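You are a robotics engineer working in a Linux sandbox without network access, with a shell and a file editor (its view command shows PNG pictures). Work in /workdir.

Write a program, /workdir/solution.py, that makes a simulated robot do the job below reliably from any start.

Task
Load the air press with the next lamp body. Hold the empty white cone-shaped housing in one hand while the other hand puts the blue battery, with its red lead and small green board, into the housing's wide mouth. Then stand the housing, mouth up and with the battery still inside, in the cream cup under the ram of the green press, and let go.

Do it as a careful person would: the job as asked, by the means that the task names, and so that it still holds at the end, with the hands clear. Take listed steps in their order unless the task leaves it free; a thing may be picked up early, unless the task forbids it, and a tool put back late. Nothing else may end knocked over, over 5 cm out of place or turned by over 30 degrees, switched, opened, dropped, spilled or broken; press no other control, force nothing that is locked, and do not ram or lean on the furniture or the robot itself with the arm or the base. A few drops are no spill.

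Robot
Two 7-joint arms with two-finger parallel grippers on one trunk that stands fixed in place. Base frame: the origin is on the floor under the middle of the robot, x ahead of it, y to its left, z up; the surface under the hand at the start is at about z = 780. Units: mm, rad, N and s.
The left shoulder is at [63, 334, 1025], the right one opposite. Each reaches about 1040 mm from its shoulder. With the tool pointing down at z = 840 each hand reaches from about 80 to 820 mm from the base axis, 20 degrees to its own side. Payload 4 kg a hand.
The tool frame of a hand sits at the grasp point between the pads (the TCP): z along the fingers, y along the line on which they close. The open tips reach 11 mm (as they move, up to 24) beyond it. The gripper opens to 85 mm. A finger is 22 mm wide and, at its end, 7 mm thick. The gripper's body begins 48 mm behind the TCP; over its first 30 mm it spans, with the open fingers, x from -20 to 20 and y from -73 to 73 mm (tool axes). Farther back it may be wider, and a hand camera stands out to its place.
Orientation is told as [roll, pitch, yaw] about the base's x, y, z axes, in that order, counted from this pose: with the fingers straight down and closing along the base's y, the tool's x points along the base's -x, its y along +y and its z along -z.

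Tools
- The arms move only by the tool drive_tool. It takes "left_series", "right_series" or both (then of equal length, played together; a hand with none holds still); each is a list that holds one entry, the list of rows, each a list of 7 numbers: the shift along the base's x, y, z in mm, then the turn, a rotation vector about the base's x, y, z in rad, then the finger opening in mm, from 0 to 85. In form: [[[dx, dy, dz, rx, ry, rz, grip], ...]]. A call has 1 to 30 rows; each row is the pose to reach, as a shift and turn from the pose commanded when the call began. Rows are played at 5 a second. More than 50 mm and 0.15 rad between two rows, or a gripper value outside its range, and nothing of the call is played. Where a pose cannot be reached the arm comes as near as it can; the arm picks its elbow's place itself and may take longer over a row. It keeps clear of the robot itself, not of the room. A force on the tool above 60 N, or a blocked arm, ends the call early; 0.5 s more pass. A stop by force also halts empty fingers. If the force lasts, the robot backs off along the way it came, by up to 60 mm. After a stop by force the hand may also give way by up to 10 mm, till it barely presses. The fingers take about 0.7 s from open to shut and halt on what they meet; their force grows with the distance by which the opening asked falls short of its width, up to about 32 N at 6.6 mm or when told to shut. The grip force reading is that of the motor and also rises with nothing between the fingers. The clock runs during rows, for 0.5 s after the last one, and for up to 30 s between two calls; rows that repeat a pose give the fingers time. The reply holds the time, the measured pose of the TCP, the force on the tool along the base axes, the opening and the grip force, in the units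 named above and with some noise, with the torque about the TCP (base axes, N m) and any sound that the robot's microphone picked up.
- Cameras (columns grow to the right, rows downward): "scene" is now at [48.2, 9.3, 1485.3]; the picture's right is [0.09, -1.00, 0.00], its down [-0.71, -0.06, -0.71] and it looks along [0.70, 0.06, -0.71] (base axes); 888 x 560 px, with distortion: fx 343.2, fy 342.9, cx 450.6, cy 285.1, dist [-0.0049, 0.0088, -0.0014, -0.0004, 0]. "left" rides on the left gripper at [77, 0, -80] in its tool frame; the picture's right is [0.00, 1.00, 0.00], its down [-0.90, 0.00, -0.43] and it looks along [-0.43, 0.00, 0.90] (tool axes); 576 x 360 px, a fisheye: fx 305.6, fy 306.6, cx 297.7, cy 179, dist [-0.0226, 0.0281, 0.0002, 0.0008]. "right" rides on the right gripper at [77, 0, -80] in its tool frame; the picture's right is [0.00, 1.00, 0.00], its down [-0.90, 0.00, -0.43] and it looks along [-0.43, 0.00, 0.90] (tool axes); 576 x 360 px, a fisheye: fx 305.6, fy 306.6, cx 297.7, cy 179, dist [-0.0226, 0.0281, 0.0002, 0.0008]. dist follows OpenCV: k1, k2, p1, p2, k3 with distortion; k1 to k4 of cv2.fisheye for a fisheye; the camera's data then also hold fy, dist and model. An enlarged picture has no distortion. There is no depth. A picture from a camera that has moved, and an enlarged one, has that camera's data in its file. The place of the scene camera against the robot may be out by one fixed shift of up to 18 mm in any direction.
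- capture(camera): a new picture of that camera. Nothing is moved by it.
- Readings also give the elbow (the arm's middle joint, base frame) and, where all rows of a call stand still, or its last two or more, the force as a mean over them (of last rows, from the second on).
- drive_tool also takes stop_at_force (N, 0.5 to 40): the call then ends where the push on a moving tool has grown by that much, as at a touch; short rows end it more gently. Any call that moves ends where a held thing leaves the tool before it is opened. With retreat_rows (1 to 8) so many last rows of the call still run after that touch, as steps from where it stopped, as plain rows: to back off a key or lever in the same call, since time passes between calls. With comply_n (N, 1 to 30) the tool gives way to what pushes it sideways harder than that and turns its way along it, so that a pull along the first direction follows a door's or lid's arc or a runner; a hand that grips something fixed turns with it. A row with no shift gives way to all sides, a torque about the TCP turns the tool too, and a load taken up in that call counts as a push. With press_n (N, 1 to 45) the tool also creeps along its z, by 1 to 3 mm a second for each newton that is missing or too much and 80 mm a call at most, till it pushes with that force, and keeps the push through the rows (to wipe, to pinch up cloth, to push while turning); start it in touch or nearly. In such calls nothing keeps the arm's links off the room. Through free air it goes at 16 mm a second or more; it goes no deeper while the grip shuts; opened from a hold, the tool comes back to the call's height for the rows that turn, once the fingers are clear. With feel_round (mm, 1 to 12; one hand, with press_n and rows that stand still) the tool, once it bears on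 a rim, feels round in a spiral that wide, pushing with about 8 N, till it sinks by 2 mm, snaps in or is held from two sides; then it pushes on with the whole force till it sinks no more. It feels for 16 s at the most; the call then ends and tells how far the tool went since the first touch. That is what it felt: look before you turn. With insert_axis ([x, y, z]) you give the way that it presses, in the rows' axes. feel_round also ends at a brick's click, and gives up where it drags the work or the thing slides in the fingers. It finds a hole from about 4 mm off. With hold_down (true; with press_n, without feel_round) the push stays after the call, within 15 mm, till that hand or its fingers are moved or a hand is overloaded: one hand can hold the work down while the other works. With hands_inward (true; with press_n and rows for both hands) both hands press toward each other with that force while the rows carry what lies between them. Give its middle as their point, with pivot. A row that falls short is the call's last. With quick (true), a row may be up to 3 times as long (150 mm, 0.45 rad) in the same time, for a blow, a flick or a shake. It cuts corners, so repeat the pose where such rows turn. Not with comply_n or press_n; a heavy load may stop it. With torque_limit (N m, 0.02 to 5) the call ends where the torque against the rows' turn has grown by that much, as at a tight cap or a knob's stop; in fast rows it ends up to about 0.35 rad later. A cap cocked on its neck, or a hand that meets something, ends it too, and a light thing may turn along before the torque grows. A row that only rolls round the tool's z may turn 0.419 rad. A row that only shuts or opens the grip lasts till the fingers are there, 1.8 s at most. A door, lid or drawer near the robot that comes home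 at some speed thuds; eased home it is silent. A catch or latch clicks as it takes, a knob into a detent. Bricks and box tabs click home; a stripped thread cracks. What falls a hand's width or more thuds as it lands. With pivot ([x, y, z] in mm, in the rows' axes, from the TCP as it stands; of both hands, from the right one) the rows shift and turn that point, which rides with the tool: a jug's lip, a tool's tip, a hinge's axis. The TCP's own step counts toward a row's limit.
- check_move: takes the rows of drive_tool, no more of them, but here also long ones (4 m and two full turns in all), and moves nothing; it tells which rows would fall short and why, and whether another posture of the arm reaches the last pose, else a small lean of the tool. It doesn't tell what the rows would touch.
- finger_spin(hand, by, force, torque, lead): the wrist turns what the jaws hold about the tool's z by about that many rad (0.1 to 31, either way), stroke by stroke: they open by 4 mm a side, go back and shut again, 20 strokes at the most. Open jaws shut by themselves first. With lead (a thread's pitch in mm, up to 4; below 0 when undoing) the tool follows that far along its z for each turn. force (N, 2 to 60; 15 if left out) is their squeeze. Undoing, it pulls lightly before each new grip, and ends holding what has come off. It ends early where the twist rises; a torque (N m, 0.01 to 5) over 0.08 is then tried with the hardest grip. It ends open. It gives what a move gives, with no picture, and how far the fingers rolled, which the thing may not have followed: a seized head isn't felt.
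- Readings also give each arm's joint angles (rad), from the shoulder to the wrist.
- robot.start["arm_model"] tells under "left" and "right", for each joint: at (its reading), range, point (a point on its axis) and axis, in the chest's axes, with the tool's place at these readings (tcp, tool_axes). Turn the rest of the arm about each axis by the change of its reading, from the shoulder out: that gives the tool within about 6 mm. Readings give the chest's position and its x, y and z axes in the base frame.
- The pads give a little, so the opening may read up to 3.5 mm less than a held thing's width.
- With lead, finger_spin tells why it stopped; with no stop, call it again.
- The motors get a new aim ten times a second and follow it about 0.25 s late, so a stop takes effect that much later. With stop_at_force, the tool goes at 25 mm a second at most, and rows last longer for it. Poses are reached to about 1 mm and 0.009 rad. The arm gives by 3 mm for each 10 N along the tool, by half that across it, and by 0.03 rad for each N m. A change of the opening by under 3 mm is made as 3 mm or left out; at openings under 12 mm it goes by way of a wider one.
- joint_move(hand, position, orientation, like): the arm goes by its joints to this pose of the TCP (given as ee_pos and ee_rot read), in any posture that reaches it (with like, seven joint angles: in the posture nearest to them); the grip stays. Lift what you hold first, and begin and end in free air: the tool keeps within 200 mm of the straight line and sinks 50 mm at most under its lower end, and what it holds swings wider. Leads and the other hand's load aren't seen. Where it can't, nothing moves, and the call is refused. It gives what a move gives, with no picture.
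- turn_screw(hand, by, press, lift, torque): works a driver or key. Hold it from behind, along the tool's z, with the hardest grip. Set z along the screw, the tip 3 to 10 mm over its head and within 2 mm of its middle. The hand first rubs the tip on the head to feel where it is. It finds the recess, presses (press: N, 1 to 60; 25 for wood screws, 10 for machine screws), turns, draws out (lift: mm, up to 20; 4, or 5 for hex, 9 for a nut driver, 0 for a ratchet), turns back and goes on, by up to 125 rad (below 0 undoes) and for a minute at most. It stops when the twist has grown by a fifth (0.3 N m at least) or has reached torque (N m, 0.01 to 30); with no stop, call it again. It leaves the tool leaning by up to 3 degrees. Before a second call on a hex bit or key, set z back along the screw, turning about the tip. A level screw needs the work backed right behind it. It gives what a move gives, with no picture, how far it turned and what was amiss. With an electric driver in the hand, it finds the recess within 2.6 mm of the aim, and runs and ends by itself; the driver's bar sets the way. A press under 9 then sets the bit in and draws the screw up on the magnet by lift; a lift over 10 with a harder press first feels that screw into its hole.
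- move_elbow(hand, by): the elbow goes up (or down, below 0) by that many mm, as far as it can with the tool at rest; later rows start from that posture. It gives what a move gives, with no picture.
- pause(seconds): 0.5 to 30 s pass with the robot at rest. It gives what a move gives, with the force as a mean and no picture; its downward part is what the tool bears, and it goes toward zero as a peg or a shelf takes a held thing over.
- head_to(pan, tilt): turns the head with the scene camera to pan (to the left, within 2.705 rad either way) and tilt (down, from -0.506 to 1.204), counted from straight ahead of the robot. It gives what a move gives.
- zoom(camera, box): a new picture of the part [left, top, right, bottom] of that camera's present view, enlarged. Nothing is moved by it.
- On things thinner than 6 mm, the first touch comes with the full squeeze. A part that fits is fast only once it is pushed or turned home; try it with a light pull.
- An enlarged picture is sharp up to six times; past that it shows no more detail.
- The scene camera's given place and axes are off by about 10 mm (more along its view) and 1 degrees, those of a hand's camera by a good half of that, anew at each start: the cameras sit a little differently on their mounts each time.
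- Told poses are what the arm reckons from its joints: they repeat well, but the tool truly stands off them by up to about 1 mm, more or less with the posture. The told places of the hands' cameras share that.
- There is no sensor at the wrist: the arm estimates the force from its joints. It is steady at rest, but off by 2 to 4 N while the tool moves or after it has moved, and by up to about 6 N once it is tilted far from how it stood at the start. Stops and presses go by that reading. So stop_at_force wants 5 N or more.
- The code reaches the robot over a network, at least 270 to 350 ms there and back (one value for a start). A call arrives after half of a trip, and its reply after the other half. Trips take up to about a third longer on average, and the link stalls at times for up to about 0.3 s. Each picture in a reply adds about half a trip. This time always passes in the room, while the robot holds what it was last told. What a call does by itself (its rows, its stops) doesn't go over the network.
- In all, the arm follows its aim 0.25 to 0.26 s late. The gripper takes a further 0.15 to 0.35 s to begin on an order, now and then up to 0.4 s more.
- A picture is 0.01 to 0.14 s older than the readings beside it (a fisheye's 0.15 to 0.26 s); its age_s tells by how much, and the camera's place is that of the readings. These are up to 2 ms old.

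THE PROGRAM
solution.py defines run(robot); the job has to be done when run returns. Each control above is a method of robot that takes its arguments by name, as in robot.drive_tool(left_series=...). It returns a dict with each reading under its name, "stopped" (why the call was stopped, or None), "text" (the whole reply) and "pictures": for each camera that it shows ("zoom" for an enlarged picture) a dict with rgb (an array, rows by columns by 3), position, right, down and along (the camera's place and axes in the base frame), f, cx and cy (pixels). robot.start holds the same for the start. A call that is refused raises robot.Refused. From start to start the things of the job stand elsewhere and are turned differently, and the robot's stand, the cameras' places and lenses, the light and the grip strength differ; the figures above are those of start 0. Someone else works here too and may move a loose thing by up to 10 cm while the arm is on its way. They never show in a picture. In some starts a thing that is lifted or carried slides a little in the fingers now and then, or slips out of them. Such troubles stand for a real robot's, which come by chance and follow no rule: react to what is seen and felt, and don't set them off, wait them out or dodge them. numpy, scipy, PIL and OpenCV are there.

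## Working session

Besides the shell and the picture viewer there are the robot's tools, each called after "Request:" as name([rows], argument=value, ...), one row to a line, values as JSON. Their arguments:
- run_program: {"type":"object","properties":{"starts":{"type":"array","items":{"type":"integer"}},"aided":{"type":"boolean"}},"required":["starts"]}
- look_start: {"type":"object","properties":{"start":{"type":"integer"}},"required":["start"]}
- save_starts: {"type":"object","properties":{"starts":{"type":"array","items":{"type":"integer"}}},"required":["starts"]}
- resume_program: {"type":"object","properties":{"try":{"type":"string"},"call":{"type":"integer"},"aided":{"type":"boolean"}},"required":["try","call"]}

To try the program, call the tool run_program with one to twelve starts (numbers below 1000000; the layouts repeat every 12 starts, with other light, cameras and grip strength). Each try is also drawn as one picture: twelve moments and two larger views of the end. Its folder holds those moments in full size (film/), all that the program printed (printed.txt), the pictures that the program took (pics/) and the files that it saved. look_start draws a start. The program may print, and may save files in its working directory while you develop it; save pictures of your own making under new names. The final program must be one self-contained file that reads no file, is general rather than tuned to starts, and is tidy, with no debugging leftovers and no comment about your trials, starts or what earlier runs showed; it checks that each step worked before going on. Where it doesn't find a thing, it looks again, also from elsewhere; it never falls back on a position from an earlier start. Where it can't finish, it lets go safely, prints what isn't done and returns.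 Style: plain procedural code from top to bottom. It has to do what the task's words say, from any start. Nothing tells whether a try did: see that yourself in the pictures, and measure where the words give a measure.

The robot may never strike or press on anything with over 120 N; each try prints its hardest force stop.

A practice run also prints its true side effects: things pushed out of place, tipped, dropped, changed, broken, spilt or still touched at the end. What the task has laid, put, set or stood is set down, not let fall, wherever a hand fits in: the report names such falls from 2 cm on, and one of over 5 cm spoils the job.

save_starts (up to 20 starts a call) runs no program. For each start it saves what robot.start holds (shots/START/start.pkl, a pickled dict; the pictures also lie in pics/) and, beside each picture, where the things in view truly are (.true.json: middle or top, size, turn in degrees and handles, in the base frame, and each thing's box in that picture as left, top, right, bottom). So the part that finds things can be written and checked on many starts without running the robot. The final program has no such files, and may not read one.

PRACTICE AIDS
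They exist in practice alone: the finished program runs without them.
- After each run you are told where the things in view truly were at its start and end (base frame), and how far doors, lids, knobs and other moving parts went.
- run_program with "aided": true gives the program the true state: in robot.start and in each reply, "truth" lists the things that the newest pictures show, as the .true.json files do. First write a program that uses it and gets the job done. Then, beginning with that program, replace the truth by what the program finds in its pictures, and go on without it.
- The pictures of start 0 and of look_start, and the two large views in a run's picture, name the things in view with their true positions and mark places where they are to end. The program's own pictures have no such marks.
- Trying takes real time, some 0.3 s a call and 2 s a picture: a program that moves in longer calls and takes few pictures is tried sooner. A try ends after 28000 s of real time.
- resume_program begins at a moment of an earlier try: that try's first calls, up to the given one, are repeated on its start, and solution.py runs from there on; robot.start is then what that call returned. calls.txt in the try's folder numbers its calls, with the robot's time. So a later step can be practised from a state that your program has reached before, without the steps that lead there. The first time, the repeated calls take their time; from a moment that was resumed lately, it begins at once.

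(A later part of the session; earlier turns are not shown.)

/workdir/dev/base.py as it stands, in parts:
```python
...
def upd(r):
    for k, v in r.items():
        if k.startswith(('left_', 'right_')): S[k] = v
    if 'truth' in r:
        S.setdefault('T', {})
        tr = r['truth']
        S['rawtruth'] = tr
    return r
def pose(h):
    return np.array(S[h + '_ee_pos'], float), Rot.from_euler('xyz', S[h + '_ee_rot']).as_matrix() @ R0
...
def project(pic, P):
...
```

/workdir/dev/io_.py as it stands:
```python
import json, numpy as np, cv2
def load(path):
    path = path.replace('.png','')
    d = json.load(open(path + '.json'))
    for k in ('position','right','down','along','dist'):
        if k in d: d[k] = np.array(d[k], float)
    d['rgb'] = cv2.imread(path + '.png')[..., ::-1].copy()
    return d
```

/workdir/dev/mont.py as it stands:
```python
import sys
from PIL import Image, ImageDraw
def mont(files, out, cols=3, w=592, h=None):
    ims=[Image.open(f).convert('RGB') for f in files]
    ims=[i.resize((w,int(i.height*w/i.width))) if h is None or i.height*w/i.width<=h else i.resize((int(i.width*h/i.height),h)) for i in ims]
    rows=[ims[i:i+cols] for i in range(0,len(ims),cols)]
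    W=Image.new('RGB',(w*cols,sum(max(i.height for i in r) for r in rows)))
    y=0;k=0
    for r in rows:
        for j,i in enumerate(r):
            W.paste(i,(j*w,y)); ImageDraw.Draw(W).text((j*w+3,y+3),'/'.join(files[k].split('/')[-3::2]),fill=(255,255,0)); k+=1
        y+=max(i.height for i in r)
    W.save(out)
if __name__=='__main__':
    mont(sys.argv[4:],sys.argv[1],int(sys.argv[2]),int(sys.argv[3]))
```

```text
       88.7 fit [726.0, -346.0, 907.0] y-143.0 t0 bat [721.0, -346.0, 909.0] y-173.0 t9
right [ 631. -380.  954.] -> [631.0, -380.5, 955.0] w 85.1 0.0  
       90.7 fit [726.0, -346.0, 907.0] y-143.0 t0 bat [721.0, -346.0, 909.0] y-173.0 t9
       None fit [726.0, -346.0, 907.0] y-143.0 t0 bat [721.0, -346.0, 909.0] y-173.0 t9

start 10: the program ran to its end; ended at 94 s after 45 calls; force stops 0; side effects: none; picture: runs/006_start10/film.png
truly, at the start (base frame, mm): fitted housing middle [480.0, -50.0, 816.0], turned -90.0 degrees; battery middle [650.0, 150.0, 812.0], turned -90.0 degrees; press nest top [726.0, -296.0, 871.0], turned -78.0 degrees; press ram middle [726.0, -296.0, 1079.0], slid to 0.0 (shut 0.0, open 105.0); driver board middle [650.0, 138.0, 834.0], turned to 0.0 degrees (shut 0.0, open 170.0); green press button middle [646.0, -191.0, 857.0], slid to -0.0 (shut 0.0, open 5.0); thin nylon block middle [655.0, -278.0, 840.0], turned -78.0 degrees; air hose middle [783.0, -266.0, 913.0]
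truly, at the end (base frame, mm): fitted housing middle [725.0, -296.0, 907.0], turned -136.0 degrees; battery middle [721.0, -297.0, 909.0], turned -164.0 degrees; press nest top [726.0, -296.0, 871.0], turned -78.0 degrees; battery lead middle [705.0, -304.0, 946.0], turned to -0.0 degrees (shut 0.0, open 110.0); driver board middle [707.0, -302.0, 928.0], turned to 0.2 degrees (shut 0.0, open 170.0); battery lead middle [715.0, -305.0, 949.0], turned to 0.8 degrees (shut 0.0, open 110.0); battery lead middle [723.0, -302.0, 949.0], turned to -0.6 degrees (shut 0.0, open 110.0); battery lead middle [725.0, -299.0, 945.0], turned to 0.8 degrees (shut 0.0, open 110.0); thin nylon block middle [655.0, -278.0, 840.0], turned -78.0 degrees; press ram middle [726.0, -296.0, 1079.0], slid to 0.0 (shut 0.0, open 105.0); green press button middle [646.0, -191.0, 857.0], slid to -0.0 (shut 0.0, open 5.0); air hose middle [783.0, -266.0, 913.0]; thick nylon block middle [783.0, -266.0, 848.0], turned -78.0 degrees; red air valve lever middle [855.0, -530.0, 885.0], turned to 0.0 degrees (shut 0.0, open 90.0)
truly, parts that move: press ram slides from 0 (shut) to 105 (open) mm: 0 at the start, 0 to 0 on the way, 0 at the end; driver board turns from 0 (shut) to 170 (open) degrees: 0 at the start, 0 to 0.2 on the way, 0.2 at the end; green press button slides from 0 (shut) to 5 (open) mm: -0 at the start, -0 to -0 on the way, -0 at the end; red air valve lever turns from 0 (shut) to 90 (open) degrees: 0 at the start, 0 to 0 on the way, 0 at the end; battery lead turns from 0 (shut) to 110 (open) degrees: -0 at the start, -0 to -0 on the way, -0 at the end; battery lead turns from 0 (shut) to 110 (open) degrees: 0.2 at the start, 0.2 to 0.2 on the way, 0.2 at the end; battery lead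 turns from 0 (shut) to 110 (open) degrees: 0.3 at the start, 0.3 to 0.3 on the way, 0.3 at the end; battery lead turns from 0 (shut) to 110 (open) degrees: 0 at the start, 0 to 0 on the way, 0 at the end
1.0] y-90.0 t1
left [480  80 967] -> [479.9, 79.6, 967.4] w 18.3 38.3  
       61.3 fit [450.0, 0.0, 845.0] y-73.0 t0 bat [480.0, 77.0, 930.0] y-97.0 t1
left [450   0 967] -> [450.3, 0.5, 966.9] w 18.3 38.8  
       62.8 fit [450.0, 0.0, 845.0] y-73.0 t0 bat [450.0, -2.0, 930.0] y-97.0 t0
       None fit [450.0, 0.0, 845.0] y-73.0 t0 bat [450.0, -2.0, 930.0] y-97.0 t0
       None fit [450.0, 0.0, 845.0] y-73.0 t0 bat [450.0, -2.0, 930.0] y-97.0 t0
left [450.   2. 967.] -> [450.3, 2.6, 966.8] w 18.3 38.6  
       65.7 fit [450.0, 0.0, 845.0] y-73.0 t0 bat [450.0, 0.0, 930.0] y-97.0 t0
left [450.   2. 884.] -> [450.4, 2.2, 884.8] w 18.3 38.6  
       69.8 fit [450.0, 0.0, 844.0] y-73.0 t0 bat [450.0, 0.0, 848.0] y-97.0 t0
left grip 23 22.3 0.0 None
       71.5 fit [450.0, 0.0, 845.0] y-73.0 t0 bat [450.0, 0.0, 849.0] y-98.0 t1
left [450.   2. 944.] -> [450.7, 3.0, 944.8] w 22.9 0.2  
       73.5 fit [450.0, 0.0, 845.0] y-73.0 t0 bat [450.0, -2.0, 849.0] y-98.0 t3
left [ 450  250 1050] -> [449.7, 249.5, 1049.5] w 22.9 0.1  
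       76.6 fit [450.0, 0.0, 845.0] y-73.0 t0 bat [450.0, -3.0, 849.0] y-98.0 t5
       None fit [450.0, 0.0, 845.0] y-73.0 t0 bat [450.0, -3.0, 848.0] y-98.0 t6
right [500 -80 981] -> [500.0, -80.5, 981.6] w 62.9 21.6  
       79.2 fit [501.0, -80.0, 954.0] y-87.0 t0 bat [500.0, -84.0, 958.0] y-113.0 t7
right [ 623. -334.  981.] -> [623.0, -332.9, 980.5] w 62.9 22.1  
       82.5 fit [624.0, -333.0, 953.0] y-136.0 t1 bat [620.0, -335.0, 956.0] y-162.0 t9
       None fit [624.0, -333.0, 953.0] y-136.0 t1 bat [619.0, -335.0, 956.0] y-162.0 t9
right [ 725. -296.  980.] -> [725.3, -295.3, 980.5] w 62.9 21.5  
       85.2 fit [726.0, -295.0, 953.0] y-136.0 t0 bat [722.0, -297.0, 956.0] y-162.0 t9
       None fit [726.0, -295.0, 953.0] y-136.0 t0 bat [722.0, -297.0, 956.0] y-162.0 t9
right [ 725. -296.  920.] -> [724.8, -296.4, 934.7] w 62.9 21.9 stopped in row 13 (right hand): the force on the tool changed by as much as was asked; the commanded pose now lies on the row's line, as far along as the tool got 
       89.1 fit [726.0, -297.0, 907.0] y-136.0 t0 bat [722.0, -298.0, 910.0] y-163.0 t9
right grip 85 85.2 0.1 None
       91.0 fit [725.0, -296.0, 907.0] y-136.0 t0 bat [721.0, -297.0, 909.0] y-164.0 t9
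right [ 630. -331.  955.] -> [630.4, -330.9, 954.4] w 85.2 0.2  
       93.1 fit [725.0, -296.0, 907.0] y-136.0 t0 bat [721.0, -297.0, 909.0] y-164.0 t9
       None fit [725.0, -296.0, 907.0] y-136.0 t0 bat [721.0, -297.0, 909.0] y-164.0 t9

start 11: the program ran to its end; ended at 94 s after 45 calls; force stops 0; side effects: none; picture: runs/006_start11/film.png
truly, at the start (base frame, mm): fitted housing middle [480.0, -150.0, 816.0], turned -90.0 degrees; battery middle [650.0, 50.0, 812.0], turned -90.0 degrees; press nest top [726.0, -396.0, 871.0], turned -78.0 degrees; driver board middle [650.0, 38.0, 834.0], turned to 0.0 degrees (shut 0.0, open 170.0); press ram middle [726.0, -396.0, 1079.0], slid to 0.0 (shut 0.0, open 105.0); green press button middle [646.0, -291.0, 857.0], slid to -0.0 (shut 0.0, open 5.0); thin nylon block middle [655.0, -378.0, 840.0], turned -78.0 degrees; air hose middle [783.0, -366.0, 913.0]; thick nylon block middle [783.0, -366.0, 848.0], turned -78.0 degrees
truly, at the end (base frame, mm): fitted housing middle [726.0, -396.0, 907.0], turned -127.0 degrees; battery middle [721.0, -393.0, 910.0], turned -160.0 degrees; press nest top [726.0, -396.0, 871.0], turned -78.0 degrees; battery lead middle [705.0, -394.0, 945.0], turned to -6.8 degrees (shut 0.0, open 110.0); driver board middle [707.0, -395.0, 927.0], turned to 3.4 degrees (shut 0.0, open 170.0); battery lead middle [714.0, -394.0, 949.0], turned to 9.0 degrees (shut 0.0, open 110.0); battery lead middle [722.0, -392.0, 950.0], turned to 1.0 degrees (shut 0.0, open 110.0); battery lead middle [723.0, -388.0, 946.0], turned to 0.9 degrees (shut 0.0, open 110.0); thin nylon block middle [655.0, -378.0, 840.0], turned -78.0 degrees; press ram middle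 [726.0, -396.0, 1079.0], slid to 0.0 (shut 0.0, open 105.0); green press button middle [646.0, -291.0, 857.0], slid to -0.0 (shut 0.0, open 5.0); air hose middle [783.0, -366.0, 913.0]; thick nylon block middle [783.0, -366.0, 848.0], turned -78.0 degrees; red air valve lever middle [855.0, -630.0, 885.0], turned to 0.0 degrees (shut 0.0, open 90.0)
truly, parts that move: driver board turns from 0 (shut) to 170 (open) degrees: 0 at the start, -0.3 to 3.4 on the way, 3.4 at the end; press ram slides from 0 (shut) to 105 (open) mm: 0 at the start, 0 to 0 on the way, 0 at the end; green press button slides from 0 (shut) to 5 (open) mm: -0 at the start, -0 to -0 on the way, -0 at the end; red air valve lever turns from 0 (shut) to 90 (open) degrees: 0 at the start, 0 to 0 on the way, 0 at the end; battery lead turns from 0 (shut) to 110 (open) degrees: 0.3 at the start, 0.3 to 0.3 on the way, 0.3 at the end; battery lead turns from 0 (shut) to 110 (open) degrees: 0.2 at the start, 0.2 to 0.2 on the way, 0.2 at the end; battery lead turns from 0 (shut) to 110 (open) degrees: -0 at the start, -0 to -0 on the way, -0 at the end; battery lead turns from 0 (shut) to 110 (open) degrees: 0 at the start, 0 to 0 on the way, 0 at the end
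t1
left [480  80 967] -> [481.0, 80.4, 966.9] w 18.5 35.1  
       60.0 fit [451.0, 1.0, 845.0] y-64.0 t2 bat [481.0, 78.0, 930.0] y-97.0 t0
left [450   0 967] -> [449.9, 0.2, 967.5] w 18.5 35.6  
       61.5 fit [452.0, 1.0, 845.0] y-64.0 t2 bat [450.0, -3.0, 931.0] y-98.0 t0
       None fit [451.0, 1.0, 845.0] y-64.0 t2 bat [449.0, -3.0, 931.0] y-98.0 t0
       None fit [452.0, 1.0, 845.0] y-64.0 t2 bat [449.0, -3.0, 930.0] y-98.0 t0
left [453.   4. 968.] -> [452.6, 3.8, 967.4] w 18.5 35.9  
       64.3 fit [452.0, 1.0, 845.0] y-64.0 t2 bat [452.0, 1.0, 931.0] y-97.0 t0
left [453.   4. 885.] -> [452.5, 3.7, 886.3] w 18.5 35.6  
       68.5 fit [452.0, 0.0, 844.0] y-64.0 t2 bat [452.0, 1.0, 849.0] y-97.0 t0
left grip 23 22.4 0.0 None
       70.8 fit [451.0, 1.0, 845.0] y-63.0 t2 bat [451.0, 0.0, 851.0] y-98.0 t2
left [452.   4. 946.] -> [452.9, 4.8, 945.4] w 22.8 0.0  
       73.0 fit [452.0, 1.0, 845.0] y-63.0 t2 bat [448.0, -3.0, 849.0] y-99.0 t11
left [ 450  250 1050] -> [449.6, 250.1, 1049.9] w 22.8 0.1  
       75.4 fit [451.0, 1.0, 845.0] y-63.0 t2 bat [448.0, -3.0, 849.0] y-98.0 t11
       None fit [452.0, 1.0, 845.0] y-63.0 t2 bat [448.0, -3.0, 849.0] y-98.0 t11
right [500 -80 981] -> [499.8, -80.9, 982.0] w 62.3 21.8  
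       78.1 fit [502.0, -81.0, 955.0] y-78.0 t2 bat [497.0, -84.0, 959.0] y-113.0 t11
right [ 623. -434.  981.] -> [623.3, -431.9, 980.9] w 62.3 22.0  
       82.7 fit [625.0, -433.0, 954.0] y-127.0 t2 bat [620.0, -432.0, 958.0] y-161.0 t11
       None fit [625.0, -433.0, 954.0] y-127.0 t2 bat [620.0, -432.0, 958.0] y-161.0 t11
right [ 724. -395.  981.] -> [723.7, -395.6, 980.5] w 62.3 21.8  
       85.3 fit [726.0, -397.0, 954.0] y-127.0 t2 bat [721.0, -396.0, 958.0] y-162.0 t11
       None fit [726.0, -397.0, 954.0] y-127.0 t2 bat [720.0, -395.0, 958.0] y-162.0 t11
right [ 724. -395.  921.] -> [724.3, -394.2, 933.9] w 62.3 22.5 stopped in row 12 (right hand): the force on the tool changed by as much as was asked; the commanded pose now lies on the row's line, as far along as the tool got 
       89.2 fit [726.0, -396.0, 908.0] y-126.0 t1 bat [721.0, -394.0, 911.0] y-161.0 t11
right grip 85 85.0 0.1 None
       91.0 fit [726.0, -396.0, 907.0] y-127.0 t0 bat [721.0, -393.0, 910.0] y-160.0 t11
right [ 630. -428.  954.] -> [630.3, -428.7, 954.0] w 85.0 0.0  
       93.1 fit [726.0, -396.0, 907.0] y-127.0 t0 bat [721.0, -393.0, 910.0] y-160.0 t11
       None fit [726.0, -396.0, 907.0] y-127.0 t0 bat [721.0, -393.0, 910.0] y-160.0 t11

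start 12: the program ran to its end; ended at 88 s after 45 calls; force stops 0; side effects: none; picture: runs/006_start12/film.png
truly, at the start (base frame, mm): fitted housing middle [530.0, -50.0, 816.0], turned -90.0 degrees; battery middle [700.0, 150.0, 812.0], turned -90.0 degrees; press nest top [776.0, -296.0, 871.0], turned -78.0 degrees; green press button middle [696.0, -191.0, 857.0], slid to -0.0 (shut 0.0, open 5.0); press ram middle [776.0, -296.0, 1079.0], slid to 0.0 (shut 0.0, open 105.0); driver board middle [700.0, 138.0, 834.0], turned to 0.0 degrees (shut 0.0, open 170.0); thin nylon block middle [705.0, -278.0, 840.0], turned -78.0 degrees
truly, at the end (base frame, mm): fitted housing middle [776.0, -296.0, 907.0], turned -138.0 degrees; battery middle [784.0, -294.0, 908.0], turned -171.0 degrees; press nest top [776.0, -296.0, 871.0], turned -78.0 degrees; driver board middle [778.0, -294.0, 931.0], turned to 0.3 degrees (shut 0.0, open 170.0); battery lead middle [785.0, -295.0, 948.0], turned to 0.1 degrees (shut 0.0, open 110.0); battery lead middle [794.0, -297.0, 947.0], turned to 0.8 degrees (shut 0.0, open 110.0); battery lead middle [802.0, -295.0, 944.0], turned to -1.2 degrees (shut 0.0, open 110.0); battery lead middle [802.0, -292.0, 939.0], turned to 0.4 degrees (shut 0.0, open 110.0); thin nylon block middle [705.0, -278.0, 840.0], turned -78.0 degrees; press ram middle [776.0, -296.0, 1079.0], slid to 0.0 (shut 0.0, open 105.0); air hose middle [833.0, -266.0, 913.0]; green press button middle [696.0, -191.0, 857.0], slid to -0.0 (shut 0.0, open 5.0); thick nylon block middle [833.0, -266.0, 848.0], turned -78.0 degrees; red air valve lever middle [905.0, -530.0, 885.0], turned to 0.0 degrees (shut 0.0, open 90.0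)
truly, parts that move: green press button slides from 0 (shut) to 5 (open) mm: -0 at the start, -0 to -0 on the way, -0 at the end; press ram slides from 0 (shut) to 105 (open) mm: 0 at the start, 0 to 0 on the way, 0 at the end; driver board turns from 0 (shut) to 170 (open) degrees: 0 at the start, 0 to 0.5 on the way, 0.3 at the end; red air valve lever turns from 0 (shut) to 90 (open) degrees: 0 at the start, 0 to 0 on the way, 0 at the end; battery lead turns from 0 (shut) to 110 (open) degrees: -0 at the start, -0.5 to -0 on the way, -0.5 at the end; battery lead turns from 0 (shut) to 110 (open) degrees: 0.2 at the start, 0.2 to 0.3 on the way, 0.3 at the end; battery lead turns from 0 (shut) to 110 (open) degrees: 0.3 at the start, 0.3 to 0.3 on the way, 0.3 at the end; battery lead turns from 0 (shut) to 110 (open) degrees: 0 at the start, 0 to 0 on the way, 0 at the end
6.3] w 18.4 30.0  
       58.6 fit [450.0, -1.0, 844.0] y-70.0 t2 bat [450.0, -2.0, 928.0] y-102.0 t0
       None fit [450.0, -1.0, 844.0] y-70.0 t2 bat [449.0, -2.0, 929.0] y-102.0 t1
       None fit [450.0, -1.0, 844.0] y-70.0 t2 bat [449.0, -2.0, 928.0] y-102.0 t1
left [451.   2. 966.] -> [451.2, 0.9, 966.1] w 18.4 29.8  
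       60.9 fit [450.0, -1.0, 844.0] y-70.0 t2 bat [450.0, -1.0, 928.0] y-102.0 t1
left [451.   2. 885.] -> [450.4, 1.9, 887.8] w 18.4 29.3 stopped in row 11 (left hand): the force on the tool changed by as much as was asked; the commanded pose now lies on the row's line, as far along as the tool got 
       65.3 fit [450.0, -1.0, 844.0] y-70.0 t2 bat [450.0, 0.0, 850.0] y-102.0 t1
left grip 23 22.8 0.0 None
       67.1 fit [451.0, -1.0, 844.0] y-70.0 t2 bat [451.0, 8.0, 847.0] y-105.0 t15
left [450.   2. 948.] -> [450.2, 2.0, 948.0] w 23.1 0.1  
       68.9 fit [450.0, -1.0, 844.0] y-70.0 t2 bat [451.0, 8.0, 846.0] y-105.0 t15
left [ 450  250 1050] -> [450.0, 250.8, 1049.9] w 23.1 0.1  
       71.3 fit [450.0, -1.0, 844.0] y-70.0 t2 bat [451.0, 8.0, 846.0] y-105.0 t15
       None fit [450.0, -1.0, 844.0] y-70.0 t2 bat [451.0, 8.0, 846.0] y-105.0 t15
right [500 -80 981] -> [500.2, -80.4, 981.0] w 63.2 18.5  
       73.7 fit [500.0, -80.0, 953.0] y-85.0 t2 bat [503.0, -72.0, 955.0] y-119.0 t15
right [ 673. -334.  981.] -> [672.4, -332.9, 980.8] w 62.7 17.5  
       77.1 fit [672.0, -333.0, 953.0] y-137.0 t3 bat [680.0, -330.0, 955.0] y-171.0 t14
       None fit [673.0, -333.0, 953.0] y-137.0 t3 bat [681.0, -330.0, 955.0] y-171.0 t14
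right [ 775. -296.  981.] -> [775.7, -295.5, 981.0] w 62.7 17.5  
       79.7 fit [776.0, -296.0, 953.0] y-137.0 t3 bat [784.0, -293.0, 955.0] y-170.0 t14
       None fit [776.0, -296.0, 953.0] y-137.0 t3 bat [784.0, -293.0, 955.0] y-170.0 t14
right [ 775. -296.  921.] -> [775.9, -295.8, 935.6] w 62.7 17.8 stopped in row 13 (right hand): the force on the tool changed by as much as was asked; the commanded pose now lies on the row's line, as far along as the tool got 
       83.5 fit [775.0, -296.0, 908.0] y-137.0 t1 bat [783.0, -293.0, 909.0] y-170.0 t15
right grip 85 84.8 0.0 None
       85.1 fit [776.0, -296.0, 907.0] y-138.0 t0 bat [784.0, -294.0, 908.0] y-171.0 t17
right [ 681. -331.  956.] -> [681.4, -330.7, 956.1] w 84.8 0.1  
       87.1 fit [776.0, -296.0, 907.0] y-138.0 t0 bat [784.0, -294.0, 908.0] y-171.0 t17
       None fit [776.0, -296.0, 907.0] y-138.0 t0 bat [784.0, -294.0, 908.0] y-171.0 t17
```

```bash
cd /workdir; grep -l MOVED runs/006*/printed.txt; ls runs/006_start1; cat > dev/slide.py <<'EOF'
import pickle,sys,numpy as np
sys.path.insert(0,'/workdir/dev')
from base import *
np.set_printoptions(precision=1,suppress=True,linewidth=200)
for d in sys.argv[1:]:
    L=pickle.load(open(d+'/log.pkl','rb'))
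    out=[];last={}
    for i,(n,kw,r) in enumerate(L):
        if 'left_ee_pos' not in r: continue
        upd(r); T={t['name']:t for t in r.get('truth',[])}
        for h,name,lo in (('right','fitted housing',50),('left','battery',10)):
            if name in T and r[h+'_grasp_force']>4 and lo<r[h+'_width']:
                p,R=pose(h); rel=np.r_[R.T@(np.array(T[name]['centre'])-p),T[name]['tilt'],r[h+'_width']]
                if h not in last or np.abs(rel[:4]-last[h][:4]).max()>2.2 or abs(rel[4]-last[h][4])>0.4:
                    out.append(f'{h[0]}{i}:{rel}'); last[h]=rel
    print(d[5:],*out)
EOF
python3 dev/slide.py runs/006_start{1,2,3,4,5,6,7,8,9,10,11,12}; grep -h -i -E "sound|heard|thud" runs/006*/printed.txt | head; grep -h -E "stopped" runs/006*/printed.txt | grep -v "force on the tool changed" | head
```

```text
calls.txt
film
film.png
log.pkl
pics
printed.txt
solution.py
006_start1 r14:[-27.4   0.1   4.9   0.   63.1] l24:[ 9.4 -0.1 35.4  0.  18.5]
006_start2 r14:[-26.6  -0.4   5.4   0.   62.9] r16:[-26.4  -0.2   5.4   1.   61.6] l24:[ 9.9  0.1 35.5  1.  18.4]
006_start3 r14:[-26.7   0.7   5.8   2.   62.8] l24:[10.8  0.5 35.7  0.  18.5]
006_start4 r14:[-27.    0.5   4.8   1.   62.9] l24:[ 9.2 -0.1 36.3  0.  18.4]
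006_start5 r14:[-27.2  -0.6   5.7   0.   63.2] l24:[10.1 -0.3 35.9  1.  18.4]
006_start6 r14:[-26.4  -0.4   5.    1.   63.2] l24:[10.3  0.3 36.6  0.  18.4] r33:[-26.8  -0.3   5.4   0.   62.7] r34:[-26.7  -0.3   5.4   0.   63.2]
006_start7 r14:[-26.5  -0.2   5.4   1.   62.8] l24:[ 9.6  0.4 35.8  1.  18.4] r33:[-26.2   0.    5.2   1.   62.3] r34:[-26.2   0.1   5.1   1.   62.8]
006_start8 r14:[-27.8  -0.2   5.    0.   62.5] l24:[10.1 -1.1 34.7  0.  18.5]
006_start9 r14:[-26.7  -0.    5.2   1.   63.2] l24:[10.4  0.1 36.5  1.  18.4] r38:[-27.    0.3   5.1   2.   62.8] r40:[-27.2   0.3   3.2   2.   62.1]
006_start10 r14:[-27.2  -0.1   5.5   1.   62.9] l24:[10.7  0.  35.7  1.  18.3] r33:[-27.    0.4   5.1   0.   62.3] r34:[-26.9   0.5   5.2   0.   62.9]
006_start11 r14:[-27.    1.8   6.3   1.   62.3] l24:[10.1  0.3 35.2  1.  18.5]
006_start12 r14:[-27.4  -0.2   5.5   0.   63.2] l24:[10.5 -0.  35.9  0.  18.4] r38:[-27.5   0.    4.2   3.   62.7]
```

```bash
cd /workdir; cat > /tmp/t.py <<'EOF'
import pickle,sys,numpy as np,glob
for s in range(1,13):
    L=pickle.load(open(f'runs/006_start{s}/log.pkl','rb'))
    first={};mx={}
    for i,(n,kw,r) in enumerate(L):
        for t in r.get('truth',[]):
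            if t['name'] in('fitted housing','battery','driver board','battery lead','LED plate'): continue
            c=np.array(t.get('centre',t.get('top')))
            first.setdefault(t['name'],c); mx[t['name']]=max(mx.get(t['name'],0),np.linalg.norm(c-first[t['name']]))
    print(s,{k:round(v) for k,v in mx.items() if v>1},len(mx))
print(first)
print([(i,n,list(r.get('pictures',{}))) for i,(n,kw,r) in enumerate(L) if r.get('pictures')])
print(L[9][2]['text'][-500:])
EOF
python3 /tmp/t.py; ls runs/006_start12/pics | grep png | tr '\n' ' '; python3 dev/mont.py /tmp/a.png 4 444 runs/006_start{1,2,3,4,5,6,7,8,9,10,11,12}/pics/*_zoom.png; python3 - <<'EOF'
import sys,glob; sys.path.insert(0,'/workdir/dev')
from mont import mont
mont([sorted(glob.glob(f'/workdir/runs/006_start{s}/pics/*_zoom.png'))[0] for s in range(1,13)],'/tmp/a.png',4,400)
EOF
```

```text
1 {} 9
2 {} 9
3 {} 9
4 {} 9
5 {} 9
6 {} 9
7 {} 9
8 {} 9
9 {} 9
10 {} 9
11 {} 9
12 {} 9
{'press nest': array([ 776., -296.,  871.]), 'green press button': array([ 696., -191.,  857.]), 'press ram': array([ 776., -296., 1079.]), 'thin nylon block': array([ 705., -278.,  840.]), 'air hose': array([ 833., -266.,  913.]), 'thick nylon block': array([ 833., -266.,  848.]), 'red air valve lever': array([ 905., -530.,  885.]), 'belt switch': array([1183., -300., 1067.]), 'belt speed dial': array([1186., -370., 1075.])}
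[(0, 'start', ['scene', 'right', 'left']), (4, 'capture', ['scene']), (6, 'capture', ['right']), (8, 'capture', ['scene']), (10, 'capture', ['right']), (12, 'capture', ['right']), (17, 'capture', ['right']), (19, 'capture', ['left']), (21, 'capture', ['left']), (22, 'zoom', ['zoom']), (28, 'capture', ['right']), (29, 'capture', ['left']), (30, 'zoom', ['zoom']), (36, 'capture', ['right']), (39, 'capture', ['right']), (41, 'capture', ['right']), (45, 'capture', ['right'])]
1436.0]
right_ee_pos: [485.1, -127.7, 912.3]
right_ee_rot: [-0.004, 1.403, -2.087]
right_wrist_force: [-7.2, -0.8, 1.1]
right_torque: [-0.05, -0.22, -0.88]
right_width: 85.2
right_grasp_force: 0.1
right_joint angles: [0.045, 0.97, 0.365, 2.395, 1.253, -1.747, 0.082]
right_elbow: [408.0, -319.9, 1261.0]
right joints allow a turn about the tool's z of: [3.316, -2.967]
chest position: [0.1, -0.1, 1024.8]
chest axes: [[1.0, 0.0, 0.0], [0.0, 1.0, 0.0], [0.0, 0.0, 1.0]]
head pan, tilt: [-0.101, 0.799]
000_left.png 000_right.png 000_scene.png 005_scene.png 007_right.png 010_scene.png 012_right.png 014_right.png 021_right.png 024_left.png 026_left.png 027_zoom.png 035_right.png 036_left.png 037_zoom.png 045_right.png 049_right.png 051_right.png 056_right.png 
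```

View /tmp/a.png

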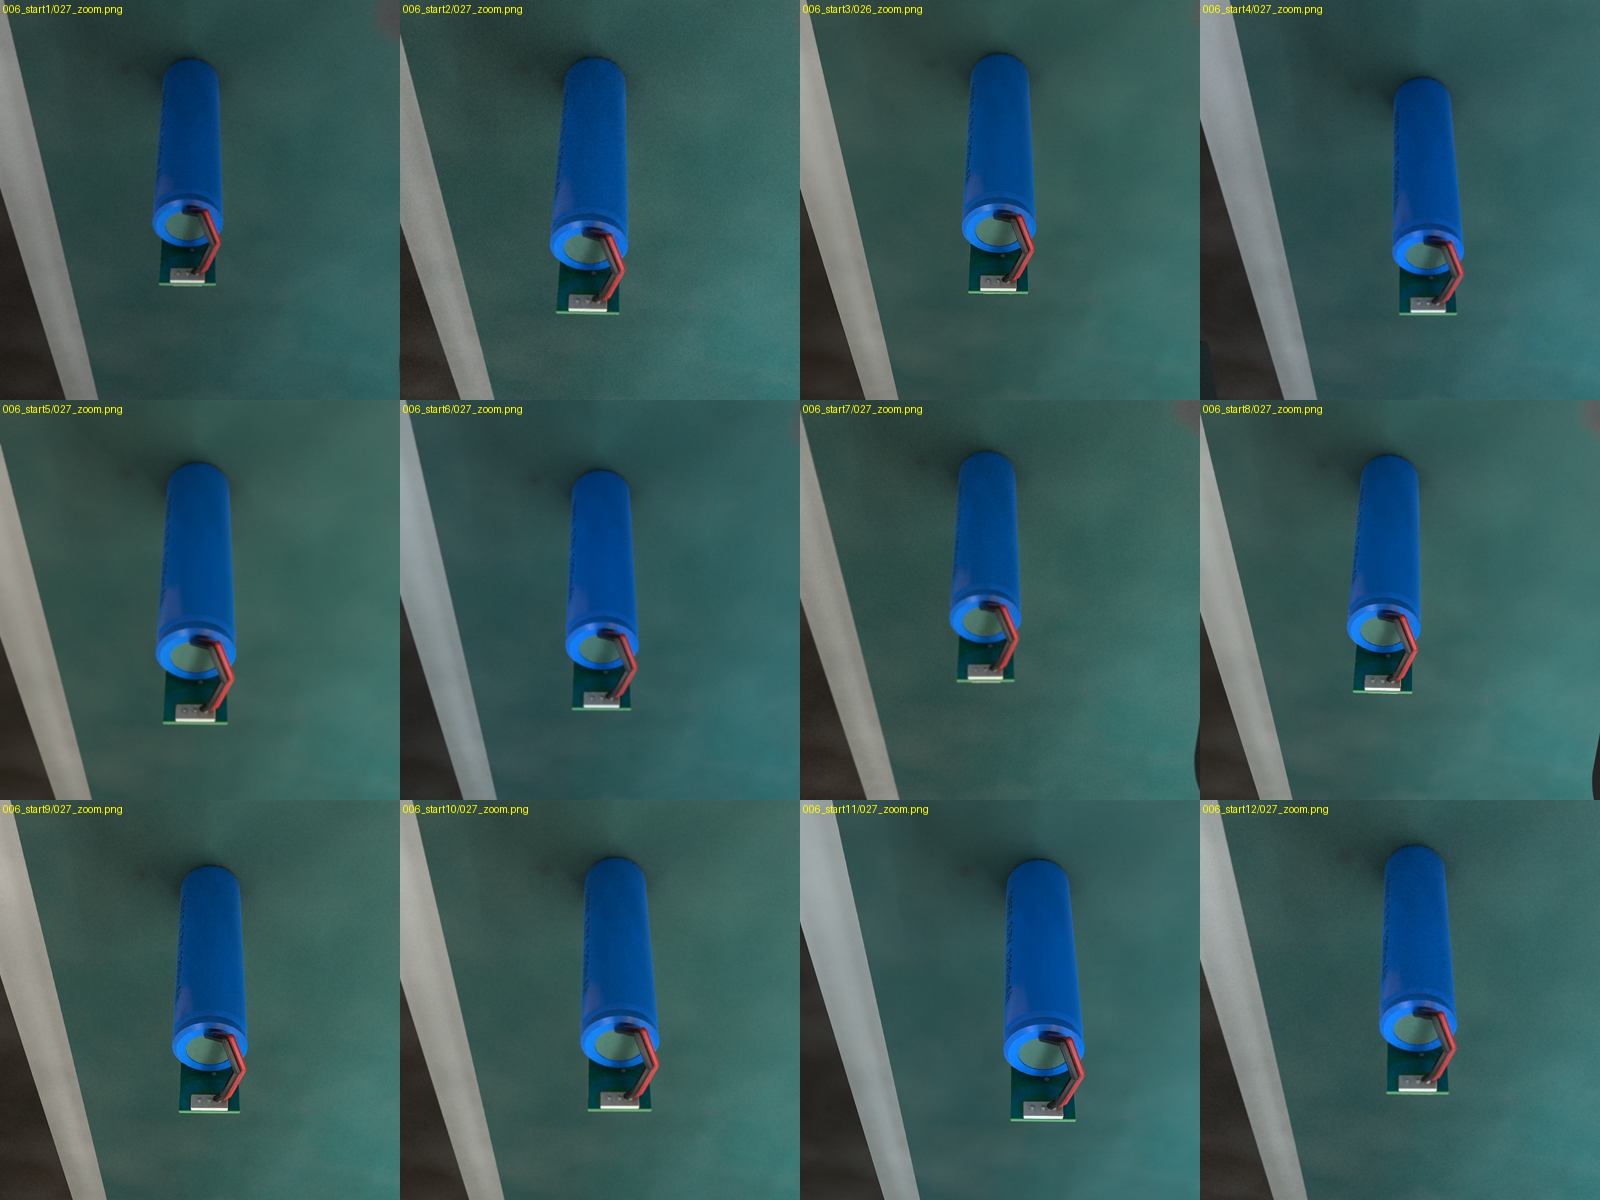

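```bash
cd /workdir; cat >> dev/io_.py <<'EOF'
import pickle, glob
def pics_of(d):
    """pictures of a logged try: list of (call index, name, picture, last readings, truth)"""
    L = pickle.load(open(d + '/log.pkl', 'rb'))
    files = sorted(glob.glob(d + '/pics/*.png'))
    out = []; last = None
    first = {f.split('_')[-1][:-4]: f for f in files if '/000_' in f}
    rest = [f for f in files if '/000_' not in f]
    for i, (n, kw, r) in enumerate(L):
        if 'left_ee_pos' in r: last = r
        for c, p in r.get('pictures', {}).items():
            f = first[c] if i == 0 else rest.pop(0)
            assert f.endswith(c + '.png'), (f, c)
            p = dict(p); p['rgb'] = cv2.imread(f)[..., ::-1].copy(); p['file'] = f
            out.append((i, kw.get('camera', c) + ('Z' if c == 'zoom' else ''), p, last, {t['name']: t for t in r.get('truth', [])}))
    return out
EOF
cat > /tmp/t.py <<'EOF'
import sys; sys.path.insert(0,'/workdir/dev')
from base import *; from io_ import *
rows=[]
for s,idx in ((1,10),(2,10),(6,6),(1,19),(2,21),(7,19)):
    for i,n,p,r,T in pics_of(f'runs/006_start{s}'):
        if i==idx:
            upd(r); P,R=pose(n)
            im=cv2.resize(np.clip(p['rgb'][220:360,90:500].astype(float)*2,0,255).astype(np.uint8),None,fx=2.1,fy=2.1,interpolation=cv2.INTER_CUBIC)
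            for sg in(-1,1):
                pts=np.array([[11,42.6,-26],[11,42.6,11],[11,49.6,11],[11,49.6,-26],[11,42.6,-26],[11,42.6,11],[-11,42.6,11],[-11,42.6,-26]])*[1,sg,1]
                uv=(project(p,P+pts@R.T)-[90,220]+0.5)*2.1-0.5
                cv2.polylines(im,[np.round(uv).astype(np.int32)],False,(255,0,0),1)
            rows.append(im)
cv2.imwrite('/tmp/a.png',np.vstack([np.hstack(rows[i:i+2]) for i in (0,2,4)])[...,::-1])
EOF
python3 /tmp/t.py
```

```text
(no output)
```

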